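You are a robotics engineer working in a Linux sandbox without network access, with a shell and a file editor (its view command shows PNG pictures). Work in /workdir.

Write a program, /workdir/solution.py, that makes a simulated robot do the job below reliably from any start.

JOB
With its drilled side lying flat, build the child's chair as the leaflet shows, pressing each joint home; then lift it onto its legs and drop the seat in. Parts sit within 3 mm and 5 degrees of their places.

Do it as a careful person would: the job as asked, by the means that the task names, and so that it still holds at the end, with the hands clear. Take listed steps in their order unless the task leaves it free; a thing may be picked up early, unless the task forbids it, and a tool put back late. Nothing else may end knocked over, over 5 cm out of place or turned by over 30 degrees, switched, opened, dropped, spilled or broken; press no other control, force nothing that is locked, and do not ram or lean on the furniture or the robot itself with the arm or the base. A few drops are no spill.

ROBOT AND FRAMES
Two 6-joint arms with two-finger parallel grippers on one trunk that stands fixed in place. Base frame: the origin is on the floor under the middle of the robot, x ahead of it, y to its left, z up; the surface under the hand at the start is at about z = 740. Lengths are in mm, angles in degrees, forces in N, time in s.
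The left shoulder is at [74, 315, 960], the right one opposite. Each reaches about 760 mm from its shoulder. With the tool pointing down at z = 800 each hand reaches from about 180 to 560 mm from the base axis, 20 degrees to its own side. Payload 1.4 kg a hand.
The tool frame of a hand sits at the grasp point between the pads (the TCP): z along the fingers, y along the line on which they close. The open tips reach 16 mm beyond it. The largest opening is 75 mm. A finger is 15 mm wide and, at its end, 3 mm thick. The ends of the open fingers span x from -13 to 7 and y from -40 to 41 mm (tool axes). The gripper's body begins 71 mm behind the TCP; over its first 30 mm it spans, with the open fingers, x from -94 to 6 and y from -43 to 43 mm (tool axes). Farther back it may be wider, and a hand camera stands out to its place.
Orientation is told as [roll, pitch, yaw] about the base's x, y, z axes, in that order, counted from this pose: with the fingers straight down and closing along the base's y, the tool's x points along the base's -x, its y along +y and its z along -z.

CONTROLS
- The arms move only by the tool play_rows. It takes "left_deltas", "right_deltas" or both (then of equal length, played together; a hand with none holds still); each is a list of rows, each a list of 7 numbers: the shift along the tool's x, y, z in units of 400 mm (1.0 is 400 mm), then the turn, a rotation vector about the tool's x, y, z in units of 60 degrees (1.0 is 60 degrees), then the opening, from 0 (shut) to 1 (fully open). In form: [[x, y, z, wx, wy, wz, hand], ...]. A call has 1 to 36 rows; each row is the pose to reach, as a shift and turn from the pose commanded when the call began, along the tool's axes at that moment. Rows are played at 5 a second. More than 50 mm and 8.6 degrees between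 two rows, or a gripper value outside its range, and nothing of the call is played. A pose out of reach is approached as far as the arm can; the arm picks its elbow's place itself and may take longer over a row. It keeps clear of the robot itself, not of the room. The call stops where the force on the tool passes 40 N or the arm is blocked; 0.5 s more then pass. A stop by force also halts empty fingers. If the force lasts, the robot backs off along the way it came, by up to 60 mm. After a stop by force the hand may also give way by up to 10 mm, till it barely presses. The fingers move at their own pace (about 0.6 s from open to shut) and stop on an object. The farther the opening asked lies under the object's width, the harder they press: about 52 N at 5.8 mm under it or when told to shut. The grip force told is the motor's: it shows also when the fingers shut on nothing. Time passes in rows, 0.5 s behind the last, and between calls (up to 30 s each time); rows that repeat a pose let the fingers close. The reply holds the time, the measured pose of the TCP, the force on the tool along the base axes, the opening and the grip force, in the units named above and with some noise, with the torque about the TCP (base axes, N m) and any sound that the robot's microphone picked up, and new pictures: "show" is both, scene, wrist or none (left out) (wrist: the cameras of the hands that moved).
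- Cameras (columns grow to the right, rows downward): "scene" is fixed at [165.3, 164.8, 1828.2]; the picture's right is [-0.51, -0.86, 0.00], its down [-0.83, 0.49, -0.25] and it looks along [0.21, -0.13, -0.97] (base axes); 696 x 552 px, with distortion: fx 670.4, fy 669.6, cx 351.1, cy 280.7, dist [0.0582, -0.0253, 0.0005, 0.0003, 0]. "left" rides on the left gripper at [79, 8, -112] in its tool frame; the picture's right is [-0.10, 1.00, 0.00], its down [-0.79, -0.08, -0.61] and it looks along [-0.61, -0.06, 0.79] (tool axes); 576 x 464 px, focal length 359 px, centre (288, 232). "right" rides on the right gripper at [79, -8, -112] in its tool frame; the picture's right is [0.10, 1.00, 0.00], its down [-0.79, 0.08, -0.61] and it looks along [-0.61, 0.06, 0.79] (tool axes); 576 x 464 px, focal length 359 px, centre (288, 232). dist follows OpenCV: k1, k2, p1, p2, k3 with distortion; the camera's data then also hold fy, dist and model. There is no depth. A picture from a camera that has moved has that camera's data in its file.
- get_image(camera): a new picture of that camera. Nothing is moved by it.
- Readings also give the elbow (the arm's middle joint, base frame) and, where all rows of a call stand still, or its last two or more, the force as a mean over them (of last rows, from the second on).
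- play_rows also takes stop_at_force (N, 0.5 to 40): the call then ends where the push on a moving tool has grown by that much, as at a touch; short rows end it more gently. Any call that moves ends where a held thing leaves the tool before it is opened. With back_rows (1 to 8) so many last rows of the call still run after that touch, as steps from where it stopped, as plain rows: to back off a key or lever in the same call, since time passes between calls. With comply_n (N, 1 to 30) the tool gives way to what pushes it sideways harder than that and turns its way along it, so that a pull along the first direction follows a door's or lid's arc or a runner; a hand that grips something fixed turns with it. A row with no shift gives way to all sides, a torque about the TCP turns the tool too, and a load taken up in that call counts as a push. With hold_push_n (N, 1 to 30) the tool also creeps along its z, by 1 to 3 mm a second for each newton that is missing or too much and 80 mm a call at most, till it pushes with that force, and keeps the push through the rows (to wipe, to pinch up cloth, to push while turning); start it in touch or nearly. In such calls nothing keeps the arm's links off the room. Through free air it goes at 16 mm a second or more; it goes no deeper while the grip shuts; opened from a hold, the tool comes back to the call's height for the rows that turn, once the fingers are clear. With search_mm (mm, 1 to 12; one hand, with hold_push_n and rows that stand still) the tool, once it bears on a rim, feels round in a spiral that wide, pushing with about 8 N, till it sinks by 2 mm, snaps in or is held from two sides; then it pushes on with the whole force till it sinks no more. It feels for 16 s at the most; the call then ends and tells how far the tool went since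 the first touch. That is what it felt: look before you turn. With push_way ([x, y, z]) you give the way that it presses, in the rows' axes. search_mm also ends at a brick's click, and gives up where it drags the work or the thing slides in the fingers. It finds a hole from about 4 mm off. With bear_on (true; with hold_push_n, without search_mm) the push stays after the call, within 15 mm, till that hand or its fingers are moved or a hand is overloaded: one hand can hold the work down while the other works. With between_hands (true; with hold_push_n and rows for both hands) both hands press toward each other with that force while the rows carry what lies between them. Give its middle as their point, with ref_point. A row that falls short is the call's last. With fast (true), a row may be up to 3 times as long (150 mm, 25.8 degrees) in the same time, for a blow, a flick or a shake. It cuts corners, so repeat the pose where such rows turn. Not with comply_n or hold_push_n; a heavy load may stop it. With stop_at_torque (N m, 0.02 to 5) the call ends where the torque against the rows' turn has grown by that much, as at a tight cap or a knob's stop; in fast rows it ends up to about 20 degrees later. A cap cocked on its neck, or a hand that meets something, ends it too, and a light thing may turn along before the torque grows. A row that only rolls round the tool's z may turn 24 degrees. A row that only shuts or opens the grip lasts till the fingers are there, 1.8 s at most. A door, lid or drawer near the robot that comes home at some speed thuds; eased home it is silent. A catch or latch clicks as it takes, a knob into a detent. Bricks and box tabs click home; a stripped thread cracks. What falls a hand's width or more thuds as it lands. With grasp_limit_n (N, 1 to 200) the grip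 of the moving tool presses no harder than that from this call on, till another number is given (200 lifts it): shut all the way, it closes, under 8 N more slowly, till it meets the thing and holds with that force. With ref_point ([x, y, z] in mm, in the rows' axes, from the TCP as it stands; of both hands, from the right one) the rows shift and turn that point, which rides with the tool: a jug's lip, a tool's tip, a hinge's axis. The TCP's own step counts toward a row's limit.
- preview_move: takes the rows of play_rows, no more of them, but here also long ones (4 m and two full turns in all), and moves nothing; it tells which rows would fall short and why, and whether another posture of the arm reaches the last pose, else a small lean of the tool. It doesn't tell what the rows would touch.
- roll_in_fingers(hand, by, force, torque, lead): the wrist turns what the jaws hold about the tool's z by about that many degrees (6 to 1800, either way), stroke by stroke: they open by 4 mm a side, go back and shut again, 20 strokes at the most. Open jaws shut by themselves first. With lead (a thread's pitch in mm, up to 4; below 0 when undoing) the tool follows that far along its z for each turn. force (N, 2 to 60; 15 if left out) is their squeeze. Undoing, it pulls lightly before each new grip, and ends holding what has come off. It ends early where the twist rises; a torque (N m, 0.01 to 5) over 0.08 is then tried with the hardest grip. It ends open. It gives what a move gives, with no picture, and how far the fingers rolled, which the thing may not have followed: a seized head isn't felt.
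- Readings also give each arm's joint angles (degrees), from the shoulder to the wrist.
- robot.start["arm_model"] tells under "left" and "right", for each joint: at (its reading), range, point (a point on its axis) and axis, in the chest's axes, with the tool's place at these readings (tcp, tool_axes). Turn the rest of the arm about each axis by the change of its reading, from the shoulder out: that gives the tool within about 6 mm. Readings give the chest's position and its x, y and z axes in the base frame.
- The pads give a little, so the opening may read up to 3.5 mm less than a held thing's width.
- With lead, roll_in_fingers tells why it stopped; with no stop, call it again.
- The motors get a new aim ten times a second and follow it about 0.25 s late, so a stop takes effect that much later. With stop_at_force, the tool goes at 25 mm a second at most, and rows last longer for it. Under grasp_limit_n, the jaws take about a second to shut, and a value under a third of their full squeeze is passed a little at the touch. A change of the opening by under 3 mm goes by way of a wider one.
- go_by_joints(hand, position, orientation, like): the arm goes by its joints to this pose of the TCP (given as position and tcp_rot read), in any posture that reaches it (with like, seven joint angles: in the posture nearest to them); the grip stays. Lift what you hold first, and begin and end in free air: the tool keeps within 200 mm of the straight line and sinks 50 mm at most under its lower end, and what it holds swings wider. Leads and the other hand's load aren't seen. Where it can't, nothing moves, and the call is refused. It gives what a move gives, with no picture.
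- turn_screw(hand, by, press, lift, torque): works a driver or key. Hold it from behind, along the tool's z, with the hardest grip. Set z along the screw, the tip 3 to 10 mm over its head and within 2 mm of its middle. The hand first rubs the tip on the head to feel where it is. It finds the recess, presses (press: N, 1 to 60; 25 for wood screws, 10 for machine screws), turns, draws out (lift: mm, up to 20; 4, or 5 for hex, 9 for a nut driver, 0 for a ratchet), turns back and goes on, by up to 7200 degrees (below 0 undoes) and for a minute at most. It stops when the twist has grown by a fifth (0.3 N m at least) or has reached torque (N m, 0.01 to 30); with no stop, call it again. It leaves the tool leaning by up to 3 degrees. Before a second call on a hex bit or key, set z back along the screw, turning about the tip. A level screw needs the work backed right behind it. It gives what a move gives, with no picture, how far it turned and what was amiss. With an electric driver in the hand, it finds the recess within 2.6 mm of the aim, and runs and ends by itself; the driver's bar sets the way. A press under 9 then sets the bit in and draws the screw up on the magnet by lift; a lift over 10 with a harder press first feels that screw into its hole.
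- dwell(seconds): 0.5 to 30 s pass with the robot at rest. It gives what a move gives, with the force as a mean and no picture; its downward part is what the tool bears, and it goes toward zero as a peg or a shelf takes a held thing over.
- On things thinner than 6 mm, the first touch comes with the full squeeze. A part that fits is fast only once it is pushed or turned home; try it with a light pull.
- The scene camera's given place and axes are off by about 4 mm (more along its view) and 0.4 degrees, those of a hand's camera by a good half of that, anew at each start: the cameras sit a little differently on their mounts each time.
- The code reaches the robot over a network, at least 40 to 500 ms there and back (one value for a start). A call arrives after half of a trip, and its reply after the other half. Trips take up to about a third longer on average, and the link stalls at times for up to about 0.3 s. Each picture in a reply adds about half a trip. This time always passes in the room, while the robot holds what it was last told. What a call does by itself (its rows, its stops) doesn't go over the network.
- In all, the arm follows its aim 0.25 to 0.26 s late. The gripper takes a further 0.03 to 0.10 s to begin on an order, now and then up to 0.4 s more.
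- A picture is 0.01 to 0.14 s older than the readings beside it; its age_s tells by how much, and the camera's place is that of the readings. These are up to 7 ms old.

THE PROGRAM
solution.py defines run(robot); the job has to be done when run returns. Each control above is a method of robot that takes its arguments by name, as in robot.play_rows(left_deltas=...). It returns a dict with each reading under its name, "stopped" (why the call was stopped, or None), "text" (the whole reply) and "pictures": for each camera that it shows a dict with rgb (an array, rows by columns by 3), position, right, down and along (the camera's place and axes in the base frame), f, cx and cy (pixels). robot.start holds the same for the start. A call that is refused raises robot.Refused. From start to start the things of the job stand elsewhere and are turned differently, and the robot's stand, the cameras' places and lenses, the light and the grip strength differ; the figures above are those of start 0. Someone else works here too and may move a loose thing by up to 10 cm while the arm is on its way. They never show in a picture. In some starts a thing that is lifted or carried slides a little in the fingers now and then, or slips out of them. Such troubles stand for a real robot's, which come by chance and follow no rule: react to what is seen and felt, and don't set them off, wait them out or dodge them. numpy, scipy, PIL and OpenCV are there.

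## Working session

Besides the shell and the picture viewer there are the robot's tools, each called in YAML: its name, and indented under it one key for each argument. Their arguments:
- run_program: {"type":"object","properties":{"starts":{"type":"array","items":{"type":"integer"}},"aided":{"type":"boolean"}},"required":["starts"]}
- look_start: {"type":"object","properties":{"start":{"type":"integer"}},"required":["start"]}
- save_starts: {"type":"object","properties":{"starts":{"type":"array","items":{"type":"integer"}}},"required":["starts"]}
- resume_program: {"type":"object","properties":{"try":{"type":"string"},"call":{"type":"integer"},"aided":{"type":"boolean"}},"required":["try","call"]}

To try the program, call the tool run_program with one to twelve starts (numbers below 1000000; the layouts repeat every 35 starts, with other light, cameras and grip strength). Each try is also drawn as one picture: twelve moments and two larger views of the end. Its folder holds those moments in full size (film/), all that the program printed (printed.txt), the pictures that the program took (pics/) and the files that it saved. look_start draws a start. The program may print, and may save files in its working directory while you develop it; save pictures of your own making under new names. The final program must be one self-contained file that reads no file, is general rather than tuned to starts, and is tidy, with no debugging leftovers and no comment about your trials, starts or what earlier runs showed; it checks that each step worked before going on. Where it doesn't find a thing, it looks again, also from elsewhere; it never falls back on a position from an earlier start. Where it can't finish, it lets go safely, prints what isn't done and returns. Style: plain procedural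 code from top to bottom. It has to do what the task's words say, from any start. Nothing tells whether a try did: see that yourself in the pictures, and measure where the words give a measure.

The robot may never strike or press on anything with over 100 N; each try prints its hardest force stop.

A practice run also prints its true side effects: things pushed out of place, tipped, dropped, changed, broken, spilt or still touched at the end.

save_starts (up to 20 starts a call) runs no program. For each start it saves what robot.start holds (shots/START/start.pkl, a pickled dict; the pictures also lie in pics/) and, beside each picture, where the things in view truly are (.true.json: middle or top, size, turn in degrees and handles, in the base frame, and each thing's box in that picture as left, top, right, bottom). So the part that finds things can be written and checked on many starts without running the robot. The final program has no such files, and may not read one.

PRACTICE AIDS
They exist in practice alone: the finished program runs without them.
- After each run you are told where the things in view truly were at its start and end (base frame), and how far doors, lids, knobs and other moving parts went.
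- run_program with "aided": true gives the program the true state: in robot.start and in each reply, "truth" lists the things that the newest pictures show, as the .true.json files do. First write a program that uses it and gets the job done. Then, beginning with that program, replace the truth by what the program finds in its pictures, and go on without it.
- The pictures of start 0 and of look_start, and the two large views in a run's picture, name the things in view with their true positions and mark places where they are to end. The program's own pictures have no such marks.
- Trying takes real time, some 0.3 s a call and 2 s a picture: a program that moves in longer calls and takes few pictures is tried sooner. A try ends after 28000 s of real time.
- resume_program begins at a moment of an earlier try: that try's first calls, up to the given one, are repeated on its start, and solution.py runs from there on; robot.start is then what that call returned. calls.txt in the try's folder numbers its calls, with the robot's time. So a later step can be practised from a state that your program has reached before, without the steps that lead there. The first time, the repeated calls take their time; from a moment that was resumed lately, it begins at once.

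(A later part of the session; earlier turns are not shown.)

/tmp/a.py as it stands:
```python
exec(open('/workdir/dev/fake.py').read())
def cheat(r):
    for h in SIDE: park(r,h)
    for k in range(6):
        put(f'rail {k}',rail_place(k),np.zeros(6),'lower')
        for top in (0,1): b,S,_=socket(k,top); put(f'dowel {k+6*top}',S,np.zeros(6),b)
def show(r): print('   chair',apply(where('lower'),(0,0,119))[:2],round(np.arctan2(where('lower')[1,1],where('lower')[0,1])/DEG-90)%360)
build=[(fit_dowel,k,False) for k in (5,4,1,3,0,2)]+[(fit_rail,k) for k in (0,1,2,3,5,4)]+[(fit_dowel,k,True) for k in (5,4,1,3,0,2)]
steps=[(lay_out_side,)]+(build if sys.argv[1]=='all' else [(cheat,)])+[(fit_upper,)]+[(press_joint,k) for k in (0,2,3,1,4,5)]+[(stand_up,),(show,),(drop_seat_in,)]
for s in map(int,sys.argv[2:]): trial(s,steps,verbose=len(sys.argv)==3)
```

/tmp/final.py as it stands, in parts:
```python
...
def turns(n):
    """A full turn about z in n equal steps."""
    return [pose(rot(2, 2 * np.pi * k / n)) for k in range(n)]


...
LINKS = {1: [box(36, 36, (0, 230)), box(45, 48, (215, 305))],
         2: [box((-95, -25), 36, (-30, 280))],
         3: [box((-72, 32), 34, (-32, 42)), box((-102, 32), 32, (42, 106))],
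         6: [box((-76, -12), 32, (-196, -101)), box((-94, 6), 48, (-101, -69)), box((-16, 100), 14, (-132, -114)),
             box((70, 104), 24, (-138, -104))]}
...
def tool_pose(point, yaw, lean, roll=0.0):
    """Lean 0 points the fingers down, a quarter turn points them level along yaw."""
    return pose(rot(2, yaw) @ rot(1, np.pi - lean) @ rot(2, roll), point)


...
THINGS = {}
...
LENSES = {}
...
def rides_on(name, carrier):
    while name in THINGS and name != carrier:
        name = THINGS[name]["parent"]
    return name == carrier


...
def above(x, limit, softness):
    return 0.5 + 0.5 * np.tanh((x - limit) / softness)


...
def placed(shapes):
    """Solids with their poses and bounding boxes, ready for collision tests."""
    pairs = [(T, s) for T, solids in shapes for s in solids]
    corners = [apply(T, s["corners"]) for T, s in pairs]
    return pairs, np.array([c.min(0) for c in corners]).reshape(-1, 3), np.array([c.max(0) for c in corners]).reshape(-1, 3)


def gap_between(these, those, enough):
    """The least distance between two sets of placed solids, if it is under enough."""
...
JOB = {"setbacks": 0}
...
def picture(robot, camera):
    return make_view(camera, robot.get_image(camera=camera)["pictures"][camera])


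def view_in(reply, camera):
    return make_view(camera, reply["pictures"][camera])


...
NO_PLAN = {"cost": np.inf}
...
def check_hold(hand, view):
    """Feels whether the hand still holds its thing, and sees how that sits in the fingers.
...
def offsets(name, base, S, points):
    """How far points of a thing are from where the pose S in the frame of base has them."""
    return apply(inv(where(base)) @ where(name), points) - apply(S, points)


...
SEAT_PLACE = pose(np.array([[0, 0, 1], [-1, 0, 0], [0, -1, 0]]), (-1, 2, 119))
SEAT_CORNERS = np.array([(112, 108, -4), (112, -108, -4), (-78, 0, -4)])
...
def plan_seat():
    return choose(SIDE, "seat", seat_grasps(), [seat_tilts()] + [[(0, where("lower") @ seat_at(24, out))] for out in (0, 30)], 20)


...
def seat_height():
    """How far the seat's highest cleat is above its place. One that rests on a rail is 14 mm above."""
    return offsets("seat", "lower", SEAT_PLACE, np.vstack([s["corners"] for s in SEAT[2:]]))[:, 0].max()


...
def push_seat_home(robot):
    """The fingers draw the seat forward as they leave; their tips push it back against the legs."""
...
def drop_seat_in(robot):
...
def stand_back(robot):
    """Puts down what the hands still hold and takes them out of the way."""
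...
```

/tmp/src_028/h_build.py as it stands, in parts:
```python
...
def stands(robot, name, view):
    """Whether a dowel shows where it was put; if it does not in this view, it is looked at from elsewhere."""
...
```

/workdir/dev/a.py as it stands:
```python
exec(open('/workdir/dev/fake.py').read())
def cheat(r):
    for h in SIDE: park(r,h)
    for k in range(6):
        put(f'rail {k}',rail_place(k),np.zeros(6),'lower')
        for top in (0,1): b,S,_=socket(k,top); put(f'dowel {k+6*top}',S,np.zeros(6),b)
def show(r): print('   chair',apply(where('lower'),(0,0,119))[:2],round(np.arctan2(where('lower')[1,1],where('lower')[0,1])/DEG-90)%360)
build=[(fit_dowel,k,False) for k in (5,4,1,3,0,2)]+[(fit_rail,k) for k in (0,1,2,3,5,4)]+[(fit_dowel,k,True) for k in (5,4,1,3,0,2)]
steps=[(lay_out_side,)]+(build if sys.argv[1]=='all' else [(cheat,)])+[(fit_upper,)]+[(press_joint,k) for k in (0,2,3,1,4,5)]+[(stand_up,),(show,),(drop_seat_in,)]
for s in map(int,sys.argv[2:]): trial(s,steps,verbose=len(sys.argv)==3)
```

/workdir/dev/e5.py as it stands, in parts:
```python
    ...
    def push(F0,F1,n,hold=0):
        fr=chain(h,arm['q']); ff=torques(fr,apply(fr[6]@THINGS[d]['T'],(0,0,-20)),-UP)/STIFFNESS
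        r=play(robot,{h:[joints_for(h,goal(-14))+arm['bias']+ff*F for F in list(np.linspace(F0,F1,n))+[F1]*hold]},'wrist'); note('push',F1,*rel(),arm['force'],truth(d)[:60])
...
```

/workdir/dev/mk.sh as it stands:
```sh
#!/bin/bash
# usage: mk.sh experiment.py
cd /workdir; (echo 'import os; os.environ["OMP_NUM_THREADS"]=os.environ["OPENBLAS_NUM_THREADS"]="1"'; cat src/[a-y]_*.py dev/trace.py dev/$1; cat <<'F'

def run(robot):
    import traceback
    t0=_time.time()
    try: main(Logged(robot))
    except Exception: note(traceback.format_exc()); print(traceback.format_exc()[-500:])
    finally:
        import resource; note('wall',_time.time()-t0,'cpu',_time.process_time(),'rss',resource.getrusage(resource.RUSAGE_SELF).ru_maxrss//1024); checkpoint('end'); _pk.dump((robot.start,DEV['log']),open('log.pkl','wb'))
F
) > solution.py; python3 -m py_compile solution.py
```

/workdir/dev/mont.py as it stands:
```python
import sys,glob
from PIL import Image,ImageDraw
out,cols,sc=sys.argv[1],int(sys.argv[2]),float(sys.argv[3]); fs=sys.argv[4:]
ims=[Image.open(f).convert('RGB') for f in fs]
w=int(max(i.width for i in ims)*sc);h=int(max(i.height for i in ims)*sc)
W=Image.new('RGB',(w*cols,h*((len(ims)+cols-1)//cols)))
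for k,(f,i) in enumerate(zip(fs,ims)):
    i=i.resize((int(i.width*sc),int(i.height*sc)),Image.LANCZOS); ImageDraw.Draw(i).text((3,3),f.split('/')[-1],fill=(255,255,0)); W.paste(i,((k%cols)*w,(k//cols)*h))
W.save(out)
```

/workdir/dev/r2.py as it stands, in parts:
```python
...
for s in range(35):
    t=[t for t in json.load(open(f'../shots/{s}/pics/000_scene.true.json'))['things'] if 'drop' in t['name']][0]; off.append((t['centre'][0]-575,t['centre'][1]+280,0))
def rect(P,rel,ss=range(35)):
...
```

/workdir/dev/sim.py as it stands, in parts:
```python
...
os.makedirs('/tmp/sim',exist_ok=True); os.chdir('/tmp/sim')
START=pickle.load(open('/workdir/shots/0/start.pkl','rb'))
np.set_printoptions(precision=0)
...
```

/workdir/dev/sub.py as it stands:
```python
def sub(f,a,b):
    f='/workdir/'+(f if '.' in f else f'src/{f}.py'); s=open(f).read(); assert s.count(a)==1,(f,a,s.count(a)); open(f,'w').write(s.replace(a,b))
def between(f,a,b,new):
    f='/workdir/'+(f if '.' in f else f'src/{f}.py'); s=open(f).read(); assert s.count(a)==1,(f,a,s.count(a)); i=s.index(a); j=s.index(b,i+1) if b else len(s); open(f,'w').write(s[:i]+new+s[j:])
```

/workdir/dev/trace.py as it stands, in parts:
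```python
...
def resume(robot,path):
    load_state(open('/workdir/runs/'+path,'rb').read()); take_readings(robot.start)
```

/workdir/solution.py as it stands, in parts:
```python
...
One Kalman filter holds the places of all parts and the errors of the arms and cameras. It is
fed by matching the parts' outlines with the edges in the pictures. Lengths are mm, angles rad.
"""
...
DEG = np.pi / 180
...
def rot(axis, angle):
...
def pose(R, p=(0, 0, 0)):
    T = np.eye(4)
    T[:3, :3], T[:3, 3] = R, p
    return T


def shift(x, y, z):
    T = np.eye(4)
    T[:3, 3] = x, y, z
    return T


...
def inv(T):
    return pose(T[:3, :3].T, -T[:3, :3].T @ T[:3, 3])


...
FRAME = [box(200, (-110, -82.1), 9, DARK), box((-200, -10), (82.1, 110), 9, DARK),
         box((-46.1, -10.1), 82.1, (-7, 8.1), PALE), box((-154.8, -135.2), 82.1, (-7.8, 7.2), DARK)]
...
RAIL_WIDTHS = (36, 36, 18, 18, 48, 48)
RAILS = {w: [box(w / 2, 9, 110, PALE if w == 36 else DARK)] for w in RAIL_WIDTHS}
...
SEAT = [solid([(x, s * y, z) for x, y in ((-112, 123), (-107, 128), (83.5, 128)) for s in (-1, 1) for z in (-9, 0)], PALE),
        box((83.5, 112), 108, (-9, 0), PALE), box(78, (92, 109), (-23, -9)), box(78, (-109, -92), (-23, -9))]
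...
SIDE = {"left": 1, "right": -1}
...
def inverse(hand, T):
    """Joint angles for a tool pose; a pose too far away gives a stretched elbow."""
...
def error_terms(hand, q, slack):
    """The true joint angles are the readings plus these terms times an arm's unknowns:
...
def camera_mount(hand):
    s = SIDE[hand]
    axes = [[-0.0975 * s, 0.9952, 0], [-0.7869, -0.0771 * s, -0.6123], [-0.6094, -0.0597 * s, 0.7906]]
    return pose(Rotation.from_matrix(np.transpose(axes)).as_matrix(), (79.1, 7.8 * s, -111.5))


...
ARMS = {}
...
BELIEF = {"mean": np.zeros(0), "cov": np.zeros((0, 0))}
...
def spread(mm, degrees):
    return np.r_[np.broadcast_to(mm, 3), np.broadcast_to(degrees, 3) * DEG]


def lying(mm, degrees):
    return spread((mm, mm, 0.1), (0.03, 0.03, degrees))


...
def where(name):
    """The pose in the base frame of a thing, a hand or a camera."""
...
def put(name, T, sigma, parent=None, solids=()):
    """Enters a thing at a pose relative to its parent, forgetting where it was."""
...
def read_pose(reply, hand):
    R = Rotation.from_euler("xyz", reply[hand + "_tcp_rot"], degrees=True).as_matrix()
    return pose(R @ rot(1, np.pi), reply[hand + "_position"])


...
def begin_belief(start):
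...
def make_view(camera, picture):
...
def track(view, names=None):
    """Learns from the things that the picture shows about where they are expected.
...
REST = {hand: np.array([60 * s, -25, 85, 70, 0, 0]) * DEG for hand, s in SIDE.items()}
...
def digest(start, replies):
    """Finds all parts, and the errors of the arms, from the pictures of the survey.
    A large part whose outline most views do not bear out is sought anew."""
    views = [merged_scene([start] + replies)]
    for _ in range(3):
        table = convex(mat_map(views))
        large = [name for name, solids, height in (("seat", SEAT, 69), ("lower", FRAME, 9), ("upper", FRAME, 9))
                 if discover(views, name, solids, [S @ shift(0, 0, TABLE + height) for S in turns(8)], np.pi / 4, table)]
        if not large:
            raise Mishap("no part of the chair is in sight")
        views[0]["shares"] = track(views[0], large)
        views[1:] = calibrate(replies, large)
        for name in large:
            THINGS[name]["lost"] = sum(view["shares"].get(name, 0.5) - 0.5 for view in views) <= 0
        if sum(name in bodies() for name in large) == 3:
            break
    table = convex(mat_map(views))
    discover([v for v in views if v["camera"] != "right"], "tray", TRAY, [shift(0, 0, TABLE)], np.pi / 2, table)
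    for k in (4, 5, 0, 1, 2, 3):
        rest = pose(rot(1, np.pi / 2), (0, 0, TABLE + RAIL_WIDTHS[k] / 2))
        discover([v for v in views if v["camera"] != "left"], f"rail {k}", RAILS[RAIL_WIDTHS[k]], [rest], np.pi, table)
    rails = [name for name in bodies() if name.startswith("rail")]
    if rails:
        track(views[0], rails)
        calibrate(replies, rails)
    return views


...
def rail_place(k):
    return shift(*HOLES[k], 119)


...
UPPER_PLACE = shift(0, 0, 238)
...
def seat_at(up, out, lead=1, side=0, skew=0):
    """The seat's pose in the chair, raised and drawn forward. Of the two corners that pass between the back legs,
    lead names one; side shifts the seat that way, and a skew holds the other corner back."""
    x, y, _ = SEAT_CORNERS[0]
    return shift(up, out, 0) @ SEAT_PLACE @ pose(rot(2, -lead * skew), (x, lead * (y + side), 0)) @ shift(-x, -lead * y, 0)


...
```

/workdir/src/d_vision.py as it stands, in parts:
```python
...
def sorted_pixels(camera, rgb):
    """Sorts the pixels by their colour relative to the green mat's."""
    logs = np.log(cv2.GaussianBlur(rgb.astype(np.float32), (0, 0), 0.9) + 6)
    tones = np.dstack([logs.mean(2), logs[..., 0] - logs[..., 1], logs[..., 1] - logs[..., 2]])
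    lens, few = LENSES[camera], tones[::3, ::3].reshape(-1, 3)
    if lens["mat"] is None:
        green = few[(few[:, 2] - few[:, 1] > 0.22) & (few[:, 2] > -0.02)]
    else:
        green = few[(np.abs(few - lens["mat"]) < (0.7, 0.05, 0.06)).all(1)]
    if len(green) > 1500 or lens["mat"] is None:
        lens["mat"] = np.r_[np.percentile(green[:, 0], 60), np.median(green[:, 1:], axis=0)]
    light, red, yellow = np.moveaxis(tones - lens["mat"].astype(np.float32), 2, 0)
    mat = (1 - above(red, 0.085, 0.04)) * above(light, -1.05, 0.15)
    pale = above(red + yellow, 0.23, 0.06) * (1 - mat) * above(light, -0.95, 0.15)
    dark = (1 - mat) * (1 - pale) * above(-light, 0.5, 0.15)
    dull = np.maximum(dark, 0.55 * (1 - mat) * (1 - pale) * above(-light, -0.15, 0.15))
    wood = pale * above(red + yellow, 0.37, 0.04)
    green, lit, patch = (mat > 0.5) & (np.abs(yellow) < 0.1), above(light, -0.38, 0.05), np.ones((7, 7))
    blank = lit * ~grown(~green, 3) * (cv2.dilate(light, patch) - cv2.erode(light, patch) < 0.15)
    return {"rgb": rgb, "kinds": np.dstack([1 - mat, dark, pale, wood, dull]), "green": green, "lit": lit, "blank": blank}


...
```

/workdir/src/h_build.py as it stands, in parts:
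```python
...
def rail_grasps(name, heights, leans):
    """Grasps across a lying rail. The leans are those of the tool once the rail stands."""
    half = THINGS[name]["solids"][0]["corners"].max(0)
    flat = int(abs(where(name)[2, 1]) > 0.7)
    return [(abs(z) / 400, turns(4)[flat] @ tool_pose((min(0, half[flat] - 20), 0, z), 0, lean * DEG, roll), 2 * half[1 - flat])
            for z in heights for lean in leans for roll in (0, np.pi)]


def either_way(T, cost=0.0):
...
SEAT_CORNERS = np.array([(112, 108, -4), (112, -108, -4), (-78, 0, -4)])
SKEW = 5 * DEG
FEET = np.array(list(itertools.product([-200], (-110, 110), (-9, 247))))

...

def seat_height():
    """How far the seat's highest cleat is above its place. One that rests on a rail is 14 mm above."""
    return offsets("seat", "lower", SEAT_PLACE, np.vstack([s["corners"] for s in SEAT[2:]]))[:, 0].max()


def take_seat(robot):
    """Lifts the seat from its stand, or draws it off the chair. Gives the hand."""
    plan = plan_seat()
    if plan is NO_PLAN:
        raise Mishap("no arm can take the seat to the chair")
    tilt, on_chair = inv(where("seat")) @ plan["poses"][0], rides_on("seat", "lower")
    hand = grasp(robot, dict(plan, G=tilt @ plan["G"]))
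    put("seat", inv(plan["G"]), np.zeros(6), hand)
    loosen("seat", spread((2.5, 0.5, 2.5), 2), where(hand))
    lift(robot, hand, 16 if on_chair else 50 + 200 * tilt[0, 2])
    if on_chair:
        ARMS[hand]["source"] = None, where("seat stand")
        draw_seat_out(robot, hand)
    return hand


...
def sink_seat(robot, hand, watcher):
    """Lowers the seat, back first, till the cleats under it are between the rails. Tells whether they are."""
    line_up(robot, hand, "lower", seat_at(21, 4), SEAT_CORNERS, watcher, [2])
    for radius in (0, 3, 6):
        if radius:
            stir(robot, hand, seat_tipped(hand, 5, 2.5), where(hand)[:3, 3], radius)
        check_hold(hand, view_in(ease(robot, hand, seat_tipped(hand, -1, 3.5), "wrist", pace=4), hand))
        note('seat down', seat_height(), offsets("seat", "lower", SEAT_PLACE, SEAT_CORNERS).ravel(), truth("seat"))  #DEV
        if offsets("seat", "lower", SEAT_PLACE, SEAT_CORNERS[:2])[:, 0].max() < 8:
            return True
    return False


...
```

```bash
cd /workdir; python3 - <<'EOF'
import glob,re,collections,math
C=collections.defaultdict(lambda:[0,0,[]])
for f in sorted(glob.glob('/workdir/runs/0[23]*/notes.txt')):
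    if int(f.split('/')[3][:3])<26: continue
    L=[l for l in open(f) if '] plan ' in l or 'SETBACK' in l]
    for a,b in zip(L,L[1:]+['']):
        m=re.search(r'c(\d+)\] plan rail (\d) \w+ (\S+) \d+ \[(.*?)\] \[(.*?)\]',a)
        if not m: continue
        d=[float(x) for x in m[4].split()]; p=[float(x) for x in m[5].split()]
        if p[2]==102: continue
        key=((36,36,18,18,48,48)[int(m[2])],round(math.degrees(math.acos(-d[2]))/5)*5,p[2])
        C[key][0]+=1
        if 'SETBACK' in b:
            n=int(re.search(r'c(\d+)\]',b)[1])-int(m[1]); C[key][1]+=1; C[key][2].append((f.split('/')[3],n,b.split(')')[-1].strip()[:22]))
for k in sorted(C): print(k,C[k][0],C[k][1],C[k][2][:5])
EOF
sed -n '/^def push_seat_home/,$p' src/h_build.py src/i_run.py | head -60; grep -n "def push_seat_home\|def bring_near\|def thread_seat\|def rail_grasps\|def take_seat" src/*.py; sed -n '/^def bring_near/,/^def line_up/p' src/g_handle.py; sed -n '/^def thread_seat/,/^def seat_tipped/p' src/h_build.py; cat dev/e14.py
```

```text
(18, 45, 0.0) 9 1 [('037_start3518', 2, 'rail 3 is not where it')]
(18, 45, 30.0) 6 0 []
(18, 45, 60.0) 13 0 []
(18, 55, -60.0) 18 2 [('026_start37', 2, 'rail 3 is not where it'), ('029_start71', 7, 'rail 3 has slipped out')]
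(18, 55, -30.0) 9 1 [('028_start61', 3, 'rail 3 is not where it')]
(18, 55, 0.0) 13 2 [('032_start2033', 13, 'the right arm cannot b'), ('032_start2033', 54, 'rail 3 is not where it')]
(18, 55, 30.0) 1 0 []
(18, 55, 60.0) 53 1 [('027_start88', 13, 'the left arm is held u')]
(18, 55, 90.0) 13 1 [('032_start2036', 2, 'rail 2 is not where it')]
(18, 60, 0.0) 2 0 []
(18, 65, -60.0) 2 0 []
(18, 65, -30.0) 11 3 [('028_start60', 3, 'rail 3 is not where it'), ('029_start70', 2, 'rail 3 is not where it'), ('029_start99', 7, 'rail 3 has slipped out')]
(18, 65, 0.0) 10 0 []
(18, 65, 30.0) 1 0 []
(18, 65, 60.0) 2 0 []
(18, 65, 90.0) 5 0 []
(18, 75, 0.0) 5 0 []
(18, 90, -90.0) 2 0 []
(18, 90, -50.0) 5 0 []
(18, 90, 0.0) 50 1 [('026_start39', 1, 'rail 2 is not where it')]
(18, 90, 50.0) 6 0 []
(18, 90, 90.0) 3 0 []
(18, 105, -50.0) 1 0 []
(18, 105, 0.0) 2 0 []
(36, 45, 0.0) 37 1 [('027_start94', 46, 'rail 0 does not go hom')]
(36, 55, -60.0) 19 1 [('030_start100', 7, 'rail 1 has slipped out')]
(36, 55, -30.0) 5 0 []
(36, 55, 0.0) 22 1 [('028_start65', 6, 'rail 1 has slipped out')]
(36, 55, 30.0) 7 0 []
(36, 55, 60.0) 5 0 []
(36, 55, 90.0) 4 0 []
(36, 65, -60.0) 4 1 [('027_start94', 12, 'the left arm is held u')]
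(36, 65, -30.0) 23 0 []
(36, 65, 0.0) 8 0 []
(36, 65, 30.0) 2 0 []
(36, 65, 60.0) 1 0 []
(36, 65, 90.0) 3 0 []
(36, 75, -30.0) 2 0 []
(36, 75, 0.0) 14 5 [('026_start37', 3, 'rail 0 is not where it'), ('029_start70', 4, 'too little of rail 1 i'), ('030_start83', 4, 'too little of rail 1 i'), ('032_start2030', 3, 'too little of rail 0 i'), ('032_start2030', 5, 'too little of rail 1 i')]
(36, 75, 30.0) 2 0 []
(36, 75, 60.0) 2 0 []
(36, 75, 90.0) 5 1 [('027_start91', 11, 'the left arm is held u')]
(36, 85, 30.0) 2 0 []
(36, 85, 60.0) 1 0 []
(36, 85, 90.0) 2 2 [('028_start61', 4, 'rail 0 is not where it'), ('036_start3106', 3, 'rail 0 is not where it')]
(36, 90, -90.0) 1 0 []
(36, 90, -50.0) 1 0 []
(36, 90, 0.0) 15 1 [('027_start84', 7, 'rail 1 has slipped out')]
(36, 105, 0.0) 1 0 []
(48, 45, 0.0) 38 6 [('027_start80', 18, 'no arm gets at the par'), ('028_start65', 2, 'rail 4 is not where it'), ('028_start65', 17, 'rail 4 is not where it'), ('028_start66', 2, 'rail 4 is not where it'), ('029_start101', 18, 'rail 4 is not where it')]
(48, 55, 0.0) 16 1 [('028_start66', 33, 'no arm gets at the par')]
(48, 55, 60.0) 8 0 []
(48, 55, 90.0) 15 0 []
(48, 65, 0.0) 1 0 []
(48, 65, 30.0) 32 2 [('030_start81', 3, 'rail 5 is not where it'), ('036_start2031', 4, 'too little of rail 5 i')]
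(48, 75, -30.0) 2 0 []
(48, 75, 0.0) 43 8 [('026_start37', 3, 'rail 4 is not where it'), ('026_start41', 3, 'rail 5 is not where it'), ('027_start94', 3, 'too little of rail 5 i'), ('028_start60', 3, 'too little of rail 5 i'), ('029_start70', 4, 'too little of rail 4 i')]
(48, 75, 30.0) 2 0 []
(48, 75, 60.0) 1 0 []
(48, 75, 90.0) 1 0 []
(48, 85, 0.0) 2 0 []
(48, 85, 60.0) 7 0 []
(48, 85, 90.0) 1 0 []
(48, 90, -50.0) 2 0 []
(48, 90, 0.0) 79 6 [('036_start3101', 3, 'too little of rail 5 i'), ('036_start3103', 3, 'too little of rail 5 i'), ('036_start3105', 3, 'too little of rail 5 i'), ('037_start3510', 11, 'rail 5 is not where it'), ('037_start3510', 10, 'rail 4 is not where it')]
(48, 90, 90.0) 1 1 [('037_start3518', 10, 'no arm can take rail 3')]
(48, 105, 0.0) 4 1 [('030_start83', 3, 'too little of rail 4 i')]
def push_seat_home(robot):
    """The fingers draw the seat forward as they leave; their tips push it back against the legs."""
    def tips(out):
        reach = max(G[0, :3] @ (x, 0, 16) for x in (-4, 7))
        return where("lower") @ SEAT_PLACE @ shift(-9 - reach - out, 0, 1) @ G

    plan = choose(SIDE, "seat", seat_grasps(), [[(0, where("lower") @ seat_at(0, 48))]], 0)
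    if plan is NO_PLAN:
        raise Mishap("no arm can push the seat home")
    hand, G = plan["hand"], plan["G"]
    park(robot, PARTNER[hand])
    ARMS[hand]["opening"] = 4
    track(view_in(travel(robot, hand, joints_for(hand, tips(28)), "wrist"), hand))
    ease(robot, hand, tips(-6), pace=4)
    reply = glide(robot, hand, tips(30), "wrist")
    put("seat", seat_at(THINGS["seat"]["T"][0, 3] - SEAT_PLACE[0, 3], 1), spread(3, 1), "lower")
    loosen("lower", lying(3, 1))
    track(view_in(reply, hand))


def drop_seat_in(robot):
    if JOB["setbacks"] and not rides_on("seat", "lower") and seat_cost() == np.inf:
        stand_up(robot)
    if not rides_on("seat", "lower") or seat_height() > 6 or JOB["setbacks"] > 2:
        lower_seat(robot)
    for swerve in (0, 0.6, -0.6):
        if seat_height() < 6:
            push_seat_home(robot)
        loosen("seat", spread(5, 1.5))
        share = track(look_from_above(robot, where("seat")[:3, 3], 280, swerve)).get("seat", 0)
        track(picture(robot, "scene"))
        note('seat pushed', share, untwist(inv(SEAT_PLACE) @ THINGS["seat"]["T"]) / spread(1, 1), truth("seat"), truth("lower"))  #DEV
        if share > 0.7 and in_place("seat", SEAT_PLACE):
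            return
    raise Mishap("the seat does not lie in its place")


# ---------------------------------------------------------------- the whole job

TRIES = 6


def reachable(hand, poses):
    """The first of these poses to which a hand can take what it holds."""
    around = obstacles(hand, parked=True)
    for T in poses:
        tools = [holding_at(hand, None, shift(0, 0, z) @ T) for z in (0, 45)]
        if drawn_back(hand, tools[0]) is not None and all(
                strain(hand, P) < 1 and crowding(hand, P, around, ARMS[hand]["gap"] + SPARE) < np.inf for P in tools):
            return T
    raise Mishap(f"the {hand} hand finds no place for what it holds")


def put_back(robot, hand):
    """Returns what a hand holds to where it came from, or lays it near there."""
    name, (base, S) = ARMS[hand]["holds"], ARMS[hand]["source"]
    if apart(where(name), where(base) @ S)[0] < 15:
        release(robot, hand, base)
        return
    glide(robot, hand, shift(0, 0, 35) @ where(hand), pace=8)
src/g_handle.py:285:def bring_near(robot, hand, base, S, watched=None):
src/h_build.py:124:def rail_grasps(name, heights, leans):
src/h_build.py:482:def take_seat(robot):
src/h_build.py:503:def thread_seat(robot, hand, watcher, lead):
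src/h_build.py:575:def push_seat_home(robot):
def bring_near(robot, hand, base, S, watched=None):
    """Carries what a hand holds to the pose S in the frame of base. Gives the camera that watches these points of it.
    A dowel is watched only if it looks amiss."""
    name, watcher = ARMS[hand]["holds"], None
    reply = travel(robot, hand, joints_for(hand, holding_at(hand, base, S)), "wrist")
    loosen(name, SLIDE * (0.3 if is_dowel(name) else 1), where(hand))
    loosen(support_of(base), lying(3, 1))
    shares = check_hold(hand, view_in(reply, hand))
    if is_dowel(name) and shares.get(name, 1) < 0.45:
        note('AMISS', shares[name])  #DEV
        loosen(name, SLIDE, where(hand))
        watched = [(0, 0, -20)]
    if watched is not None:
        view = watch(robot, hand, watched)
        watcher = view["camera"]
        shares.update(check_hold(hand, view))
    if shares.get(base, 1) < 0.4:
        raise missed(base)
    return watcher


def line_up(robot, hand, base, S, tips, watcher, axes=(0, 1)):
def thread_seat(robot, hand, watcher, lead):
    """Takes one back corner of the seat between the back legs, leans it on its leg and swings the other in.
    Tells whether both got in."""
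    if not line_up(robot, hand, "lower", seat_at(26, 36, lead, -9, SKEW), SEAT_CORNERS[:2], watcher, [2]):
        return False
    checkpoint('seat lined up')  #DEV
    for side, skew in ((-9, SKEW), (5, SKEW), (5, 0)):
        reply = ease(robot, hand, holding_at(hand, "lower", seat_at(25, 17, lead, side, skew)), "none" if skew else "wrist", pace=4)
    loosen("lower", lying(5, 2))
    loosen("seat", spread((1, 0.3, 1), (0.5, 1.5, 0.5)), where(hand))
    seen = check_hold(hand, picture(robot, watcher)).get("lower", 1) > 0.5
    check_hold(hand, view_in(reply, hand))
    note('threaded', seen, offsets("seat", "lower", SEAT_PLACE, SEAT_CORNERS).ravel(), truth("seat"), truth("lower"))  #DEV
    return seen and offsets("seat", "lower", SEAT_PLACE, SEAT_CORNERS[:2])[:, 1].max() < 24.5


def seat_tipped(hand, up, degrees):
def main(robot):
    begin_belief(robot.start); replies=[]
    for joints in SURVEY:
        rows = {hand: list(rows_along(hand, [ARMS[hand]["aim"], np.array(q) * DEG], 44)) for hand, q in zip(SIDE, joints)}
        replies.append(play(robot, {hand: aims + aims[-1:] * SETTLING_ROWS for hand, aims in rows.items()}, "both"))
    _pk.dump((robot.start, replies), open('survey.pkl', 'wb'))
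```

```bash
cd /workdir; cat > /tmp/s1.py <<'EOF'
import sys,json,pickle; sys.path.insert(0,'/workdir')
from solution import *
from PIL import Image
D='/workdir/runs/038_start4019/pics/'
def pic(n): return dict(json.load(open(D+n+'.json')),rgb=np.array(Image.open(D+n+'.png').convert('RGB')))
st=pickle.load(open('/workdir/shots/0/start.pkl','rb')); st['pictures']['scene']=pic('000_scene')
begin_belief(st)
for h in SIDE: ARMS[h].update(q=REST[h],terms=error_terms(h,REST[h],0))
make_view('scene',pic('000_scene'))
T=pose(rot(2,(-15+90)*DEG)@rot(1,-np.pi/2),(491.5,324,940))@shift(0,0,-119); print(T.round(2))
put('lower',T,lying(3,1),solids=FRAME); put('upper',UPPER_PLACE,spread(.3,.1),'lower',FRAME)
for k in range(6): put(f'rail {k}',rail_place(k),spread(.3,.1),'lower',RAILS[RAIL_WIDTHS[k]])
r=lambda s:{k:round(float(v),2) for k,v in s.items()}
print(r(track(make_view('scene',pic('673_scene')))))
import copy
save=copy.deepcopy(BELIEF)
for a,b in (('661_right','662_scene'),('686_right','687_scene')):
    c=pic(a); M=pose(Rotation.from_matrix(np.transpose([c['right'],c['down'],c['along']])).as_matrix(),c['position'])@inv(camera_mount('right'))
    q=inverse('right',M); ARMS['right'].update(q=q,terms=error_terms('right',q,0),gap=8)
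    put('seat',where('lower')@seat_at(45,65),spread(8,2),None,SEAT)
    print(b,r(track(make_view('scene',pic(b)))))
    print(a,r(track(make_view('right',c))))
EOF
OMP_NUM_THREADS=1 python3 /tmp/s1.py
```

```text
[[ 0.0000e+00 -9.7000e-01 -2.6000e-01  5.2230e+02]
 [ 0.0000e+00  2.6000e-01 -9.7000e-01  4.3895e+02]
 [ 1.0000e+00  0.0000e+00  0.0000e+00  9.4000e+02]
 [ 0.0000e+00  0.0000e+00  0.0000e+00  1.0000e+00]]
{'lower': 0.68, 'upper': 0.39, 'rail 0': 0.88, 'rail 1': 0.78, 'rail 2': 0.13, 'rail 3': 0.79, 'rail 4': 0.18, 'rail 5': 0.18}
662_scene {'lower': 0.45, 'upper': 0.39, 'rail 1': 0.83, 'rail 3': 0.22, 'rail 4': 0.12, 'rail 5': 0.09, 'seat': 0.85}
661_right {'lower': 1.0, 'upper': 0.98, 'rail 0': 0.75, 'rail 1': 0.61, 'rail 2': 0.97, 'rail 4': 1.0, 'rail 5': 1.0, 'seat': 0.98}
687_scene {'lower': 0.48, 'upper': 0.38, 'rail 1': 1.0, 'rail 3': 0.8, 'rail 4': 0.12, 'rail 5': 0.14, 'seat': 0.96}
686_right {'lower': 1.0, 'upper': 0.96, 'rail 0': 0.93, 'rail 1': 0.66, 'rail 2': 0.9, 'rail 4': 1.0, 'rail 5': 1.0, 'seat': 1.0}
```

```bash
cd /workdir; cat > /tmp/s2.py <<'EOF'
exec(open('/tmp/s1.py').read().split("T=pose")[0])
v=make_view('scene',pic('673_scene')); k=v['kinds']
im=np.hstack([v['rgb'],(np.dstack([k[...,2],1-k[...,0],k[...,4]])*255).astype('u1')])
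Image.fromarray(im).save('/workdir/v/m.png')
logs=np.log(cv2.GaussianBlur(v['rgb'].astype('f4'),(0,0),.9)+6); t=np.dstack([logs.mean(2),logs[...,0]-logs[...,1],logs[...,1]-logs[...,2]])-LENSES['scene']['mat']
print(LENSES['scene']['mat'])
for p in ((320,70),(350,100),(300,50),(230,175),(330,190),(590,320),(420,60),(600,100),(330,235)): print(p,v['rgb'][p[1],p[0]],t[p[1],p[0]].round(2))
EOF
OMP_NUM_THREADS=1 python3 /tmp/s2.py
```

```text
[ 3.1998346 -0.0748868  0.1606412]
(320, 70) [30 24 22] [ 0.26  0.26 -0.1 ]
(350, 100) [30 26 22] [ 0.23  0.22 -0.06]
(300, 50) [29 24 23] [ 0.23  0.22 -0.11]
(230, 175) [15  9  6] [-0.2   0.41  0.06]
(330, 190) [88 75 59] [1.23 0.2  0.04]
(590, 320) [162 120  93] [1.65 0.36 0.08]
(420, 60) [182 159 153] [ 1.93  0.21 -0.12]
(600, 100) [152 134 131] [ 1.77  0.2  -0.14]
(330, 235) [44 45 38] [ 0.72  0.07 -0.04]
```

View /workdir/v/m.png

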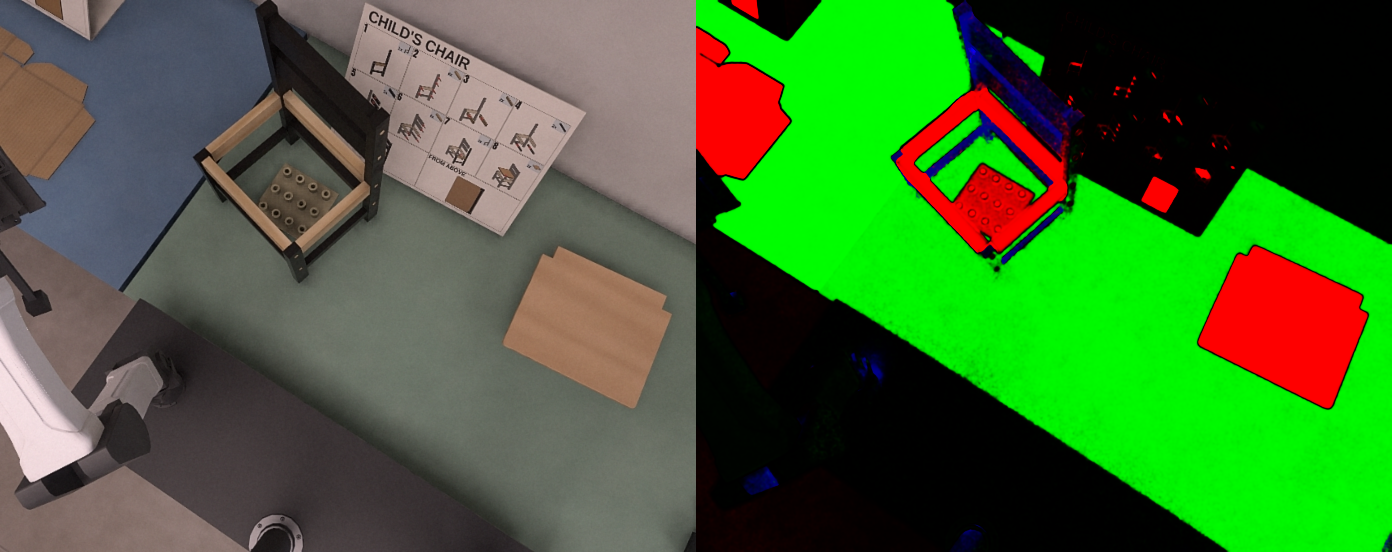

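```bash
cd /workdir; cat > /tmp/s3.py <<'EOF'
import glob,os,cv2,numpy as np,sys
from multiprocessing import Pool
cv2.setNumThreads(1)
def few_of(f):
    rgb=cv2.imread(f)[...,::-1]
    logs=np.log(cv2.GaussianBlur(rgb.astype('f4'),(0,0),.9)[::3,::3]+6)
    return np.dstack([logs.mean(2),logs[...,0]-logs[...,1],logs[...,1]-logs[...,2]]).reshape(-1,3)
def est(F,new):
    m=None; out=[]
    for few in F:
        if m is None:
            g=(few[:,2]-few[:,1])*(few[:,2]>-0.02)
            green=few[g>(min(.22,np.percentile(g,88)) if new else .22)]; frac=len(green)/len(few)
        else: green=few[(np.abs(few-m)<(.7,.05,.06)).all(1)]
        if len(green)>1500 or m is None: m=np.r_[np.percentile(green[:,0],60),np.median(green[:,1:],axis=0)]
        out.append(m)
    return out[0],out[-1],frac
def job(d):
    R=[]
    for cam in ('scene','left','right'):
        fs=sorted(glob.glob(f'{d}/pics/*_{cam}.png'))
        if cam!='scene': fs=fs[1:]
        if not fs: continue
        F=[few_of(f) for f in fs[:(1 if cam=='scene' else 3)]]
        if cam=='scene': F=F*4
        R.append((d,cam,est(F,0),est(F,1)))
    return R
ds={}
for d in sorted(glob.glob('shots/*'))+sorted(glob.glob('runs/0[23]*_start*')):
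    if os.path.exists(d+'/pics/000_scene.png') and (d[0]=='s' or int(d[5:8])>=26): ds[d.split('start')[-1].split('/')[-1]]=d
with Pool(2) as p: R=sum(p.map(job,list(ds.values())),[])
np.set_printoptions(precision=2,suppress=True)
for cam in ('scene','left','right'):
    r=[x for x in R if x[1]==cam]; M=np.array([x[3][1] for x in r])
    print(cam,len(r),'old frac',np.percentile([x[2][2] for x in r],(0,2,10,50,100)),'light',np.percentile(M[:,0],(0,2,50,100)),'g',np.percentile(M[:,2]-M[:,1],(0,2,10,50,100)),'yellow',np.percentile(M[:,2],(0,2,10,50,100)))
for d,cam,o,n in R:
    if o[2]<.1 or np.abs((o[1]-n[1])/(.1,.01,.01)).max()>1 or np.abs((n[0]-n[1])/(.35,.03,.03)).max()>1: print(d,cam,'old',o[0],o[1],round(o[2],3),'new',n[0],n[1])
EOF
time OMP_NUM_THREADS=1 python3 /tmp/s3.py
```

```text
scene 167 old frac [0.   0.13 0.23 0.29 0.46] light [4.15 4.35 4.56 4.85] g [0.16 0.22 0.24 0.28 0.39] yellow [0.06 0.06 0.1  0.15 0.26]
left 97 old frac [0.05 0.15 0.2  0.25 0.33] light [4.39 4.43 4.65 4.94] g [0.2  0.22 0.25 0.28 0.34] yellow [0.07 0.08 0.12 0.15 0.24]
right 97 old frac [0.19 0.27 0.36 0.39 0.44] light [4.55 4.59 4.75 5.08] g [0.22 0.23 0.25 0.28 0.33] yellow [0.05 0.08 0.11 0.15 0.24]
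runs/028_start66 scene old [ 4.54 -0.15  0.08] [ 4.53 -0.14  0.07] 0.058 new [ 4.54 -0.15  0.07] [ 4.53 -0.14  0.07]
runs/036_start2031 left old [ 4.53 -0.1   0.12] [ 4.43 -0.09  0.12] 0.046 new [ 4.53 -0.1   0.12] [ 4.43 -0.09  0.12]
runs/038_start4019 scene old [ 3.2  -0.07  0.16] [ 3.2  -0.07  0.16] 0.0 new [ 4.62 -0.06  0.11] [ 4.61 -0.05  0.11]
real	0m12.428s
user	0m19.110s
sys	0m1.311s
```

```bash
cd /workdir; python3 - <<'EOF'
exec(open('/workdir/dev/sub.py').read())
sub('d_vision','''        green = few[(few[:, 2] - few[:, 1] > 0.22) & (few[:, 2] > -0.02)]
''','''        greenness = (few[:, 2] - few[:, 1]) * (few[:, 2] > -0.02)
        green = few[greenness > min(0.22, np.percentile(greenness, 88))]
''')
sub('g_handle','''        watcher = view["camera"]
        shares.update(check_hold(hand, view))
''','''        watcher, seen = view["camera"], check_hold(hand, view)
        if watcher != "scene" or shares.get(base, 0) < 0.7:
            shares.update(seen)
''')
sub('h_build','''    seen = check_hold(hand, picture(robot, watcher)).get("lower", 1) > 0.5
    check_hold(hand, view_in(reply, hand))
''','''    seen = check_hold(hand, picture(robot, watcher)).get("lower", 1) > 0.5
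    seen |= check_hold(hand, view_in(reply, hand)).get("lower", 0) > 0.8
''')
sub('h_build','''    if on_chair:
        ARMS[hand]["source"] = None, where("seat stand")
''','''    ARMS[hand]["source"] = None, where("seat stand")
    if on_chair:
''')
sub('h_build','''    """Grasps across a lying rail. The leans are those of the tool once the rail stands."""
''','''    """Grasps across a lying rail. The leans are those of the tool once the rail stands."""
    def risk(G):
        """A camera that comes close to the rail sees it badly and may push it away."""
        gap = gap_between(placed([(G, LINKS[6][2:])]), placed([(np.eye(4), THINGS[name]["solids"])]), 25)
        return (gap < 10) + 1.5 * JOB["setbacks"] * (gap < 25)

''')
sub('h_build','''    return [(abs(z) / 400, turns(4)[flat] @ tool_pose((min(0, half[flat] - 20), 0, z), 0, lean * DEG, roll), 2 * half[1 - flat])
            for z in heights for lean in leans for roll in (0, np.pi)]
''','''    tools = [turns(4)[flat] @ tool_pose((min(0, half[flat] - 20), 0, z), 0, lean * DEG, roll)
             for z in heights for lean in leans for roll in (0, np.pi)]
    return [(abs(G[2, 3]) / 400 + risk(G), G, 2 * half[1 - flat]) for G in tools]
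''')
sub('h_build','''    """The fingers draw the seat forward as they leave; their tips push it back against the legs."""
    def tips(out):
        reach = max(G[0, :3] @ (x, 0, 16) for x in (-4, 7))
        return where("lower") @ SEAT_PLACE @ shift(-9 - reach - out, 0, 1) @ G
''','''    """The fingers draw the seat forward as they leave; their tips push it back against the legs.
    If its cleats have caught on the front rail, its edge is higher, and it drops in with the push."""
    def tips(out):
        reach = max(G[0, :3] @ (x, 0, 16) for x in (-4, 7))
        up, ahead, _ = offsets("seat", "lower", SEAT_PLACE, G[:3, 3])
        out += max(ahead - 8, 0) * (out > 0)
        return where("lower") @ SEAT_PLACE @ shift(-9 - reach - out, 0, 1 + up * (up > 6)) @ G
''')
sub('h_build','''    put("seat", seat_at(THINGS["seat"]["T"][0, 3] - SEAT_PLACE[0, 3], 1), spread(3, 1), "lower")
''','''    put("seat", seat_at(min(THINGS["seat"]["T"][0, 3] - SEAT_PLACE[0, 3], 2), 1), spread(3, 1), "lower")
''')
sub('h_build','''    if not rides_on("seat", "lower") or seat_height() > 6 or JOB["setbacks"] > 2:
        lower_seat(robot)
    for swerve in (0, 0.6, -0.6):
        if seat_height() < 6:
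            push_seat_home(robot)
''','''    if not rides_on("seat", "lower") or (seat_height() > 6 or JOB["setbacks"] > 2) and plan_seat() is not NO_PLAN:
        lower_seat(robot)
    for swerve in (0, 0.6, -0.6, 0):
        if seat_height(SEAT_CORNERS[:2]) < 6:
            push_seat_home(robot)
''')
sub('h_build','''def seat_height():
    """How far the seat's highest cleat is above its place. One that rests on a rail is 14 mm above."""
    return offsets("seat", "lower", SEAT_PLACE, np.vstack([s["corners"] for s in SEAT[2:]]))[:, 0].max()
''','''def seat_height(points=CLEATS):
    """How far the highest of these points of the seat is above its place. A cleat that rests on a rail is 14 mm above."""
    return offsets("seat", "lower", SEAT_PLACE, points)[:, 0].max()
''')
sub('h_build','''SKEW = 5 * DEG
''','''CLEATS = np.vstack([s["corners"] for s in SEAT[2:]])
SKEW = 5 * DEG
''')
sub('h_build','''        if offsets("seat", "lower", SEAT_PLACE, SEAT_CORNERS[:2])[:, 0].max() < 8:
''','''        if seat_height(SEAT_CORNERS[:2]) < 8:
''')
sub('i_run','TRIES = 6','TRIES = 8')
EOF
cat > dev/e15.py <<'EOF'
def main(robot):
    resume(robot,'037_start3510/state0555.pkl'); JOB['setbacks']=0
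    global lower_seat
    lower_seat=lambda robot: None
    drop_seat_in(robot); stand_back(robot); print('done')
EOF
dev/mk.sh e15.py; P=runs/038_start4018/pics; python3 dev/mont.py v/m1.png 4 0.6 $P/309_right.png $P/312_scene.png $P/31[468]_left.png $P/32[025]_left.png
grep -h "found again tray\|found again dowel" runs/03[0-7]*/notes.txt | cut -c1-150; for d in runs/03[67]*; do echo -n "$d "; grep -c " scene .*tray:0\.[0-4]" $d/notes.txt; done | tr '\n' ' '
```

```text
runs/036_start2031 8 runs/036_start2033 0 runs/036_start3010 1 runs/036_start3025 0 runs/036_start3101 0 runs/036_start3102 0 runs/036_start3103 0 runs/036_start3104 0 runs/036_start3105 0 runs/036_start3106 0 runs/037_start3508 0 runs/037_start3509 0 runs/037_start3510 0 runs/037_start3511 0 runs/037_start3512 0 runs/037_start3513 0 runs/037_start3514 0 runs/037_start3516 0 runs/037_start3518 0 runs/037_start3519 0 
```

View /workdir/v/m1.png

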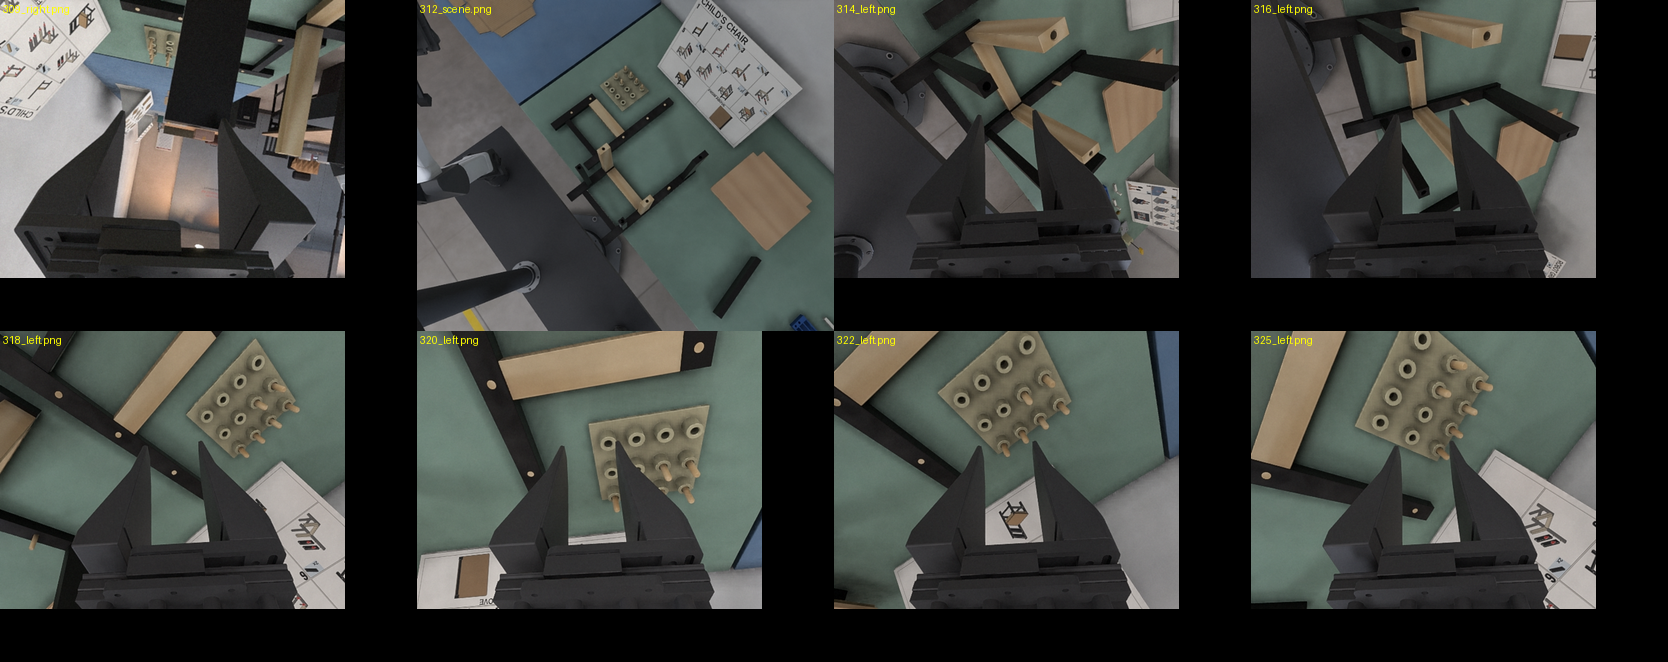

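```bash
cd /workdir; cat /tmp/all.sh; for d in runs/0[23]*; do n=${d##*start}; [ $((n%35)) = 28 ] && echo $d $(grep -h "STEP fit_rail (4" $d/notes.txt | head -1); done 2>/dev/null; (nohup /tmp/all.sh all 4 14 > /tmp/all.out 2>&1 &)
```

```text
#!/bin/bash
# all.sh mode layouts...
m=$1; shift; a=(); b=(); i=0; for s in "$@"; do if ((i%2)); then b+=($s); else a+=($s); fi; i=$((i+1)); done
python3 /tmp/a.py $m ${a[@]} > /tmp/o1.txt 2>&1 & python3 /tmp/a.py $m ${b[@]} > /tmp/o2.txt 2>&1; wait; cat /tmp/o1.txt /tmp/o2.txt | sed -E 's/ j[LR]0\.[0-9]//g'
runs/028_start63 [853s c266] STEP fit_rail (4,)
runs/031_start1008
runs/032_start1008 [761s c240] STEP fit_rail (4,)
runs/038_start4018
```

resume_program:
  try: "037_start3510"
  call: 555
  aided: true

```text
start 3510: the program ran to its end; ended at 2115 s after 33 calls; force stops 0; side effects: none; picture: runs/039_start3510/film.png
truly, at the start (base frame, mm): left side frame middle [475.0, -116.0, 749.0], turned -89.0 degrees; chair dowel middle [549.0, 228.0, 765.0], turned -90.0 degrees; chair dowel middle [549.0, 196.0, 765.0], turned -90.0 degrees; chair dowel middle [549.0, 164.0, 765.0], turned -90.0 degrees; chair dowel middle [549.0, 132.0, 765.0], turned -90.0 degrees; chair dowel middle [594.0, 228.0, 765.0], turned -90.0 degrees; chair dowel middle [594.0, 196.0, 765.0], turned -90.0 degrees; chair dowel middle [594.0, 164.0, 765.0], turned -90.0 degrees; chair dowel middle [594.0, 132.0, 765.0], turned -90.0 degrees; chair dowel middle [639.0, 228.0, 765.0], turned -90.0 degrees; chair dowel middle [639.0, 196.0, 765.0], turned -90.0 degrees; chair dowel middle [639.0, 164.0, 765.0], turned -90.0 degrees; chair dowel middle [639.0, 132.0, 765.0], turned -90.0 degrees; drop-in seat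 middle [675.0, -430.0, 797.0], turned -90.0 degrees; pine seat rail middle [400.0, -281.0, 758.0], turned -100.0 degrees; pine seat rail middle [419.0, -349.0, 758.0], turned -92.0 degrees
truly, at the end (base frame, mm): left side frame middle [463.0, 315.0, 940.0], turned -6.0 degrees; drop-in seat middle [445.0, 198.0, 935.0], turned -95.0 degrees; wide back rail middle [545.0, 187.0, 1025.0], turned 174.0 degrees; wide back rail middle [545.0, 187.0, 1108.0], turned 174.0 degrees; right side frame middle [437.0, 79.0, 940.0], turned -6.0 degrees
Traceback (most recent call last):
  File "solution.py", line 2652, in run
    try: main(Logged(robot))
         ~~~~^^^^^^^^^^^^^^^
  File "solution.py", line 2647, in main
    drop_seat_in(robot); stand_back(robot); print('done')
    ~~~~~~~~~~~~^^^^^^^
  File "solution.py", line 2484, in drop_seat_in
    raise Mishap("the seat does not lie in its place")
<run_path>.Mishap: the seat does not lie in its place
```

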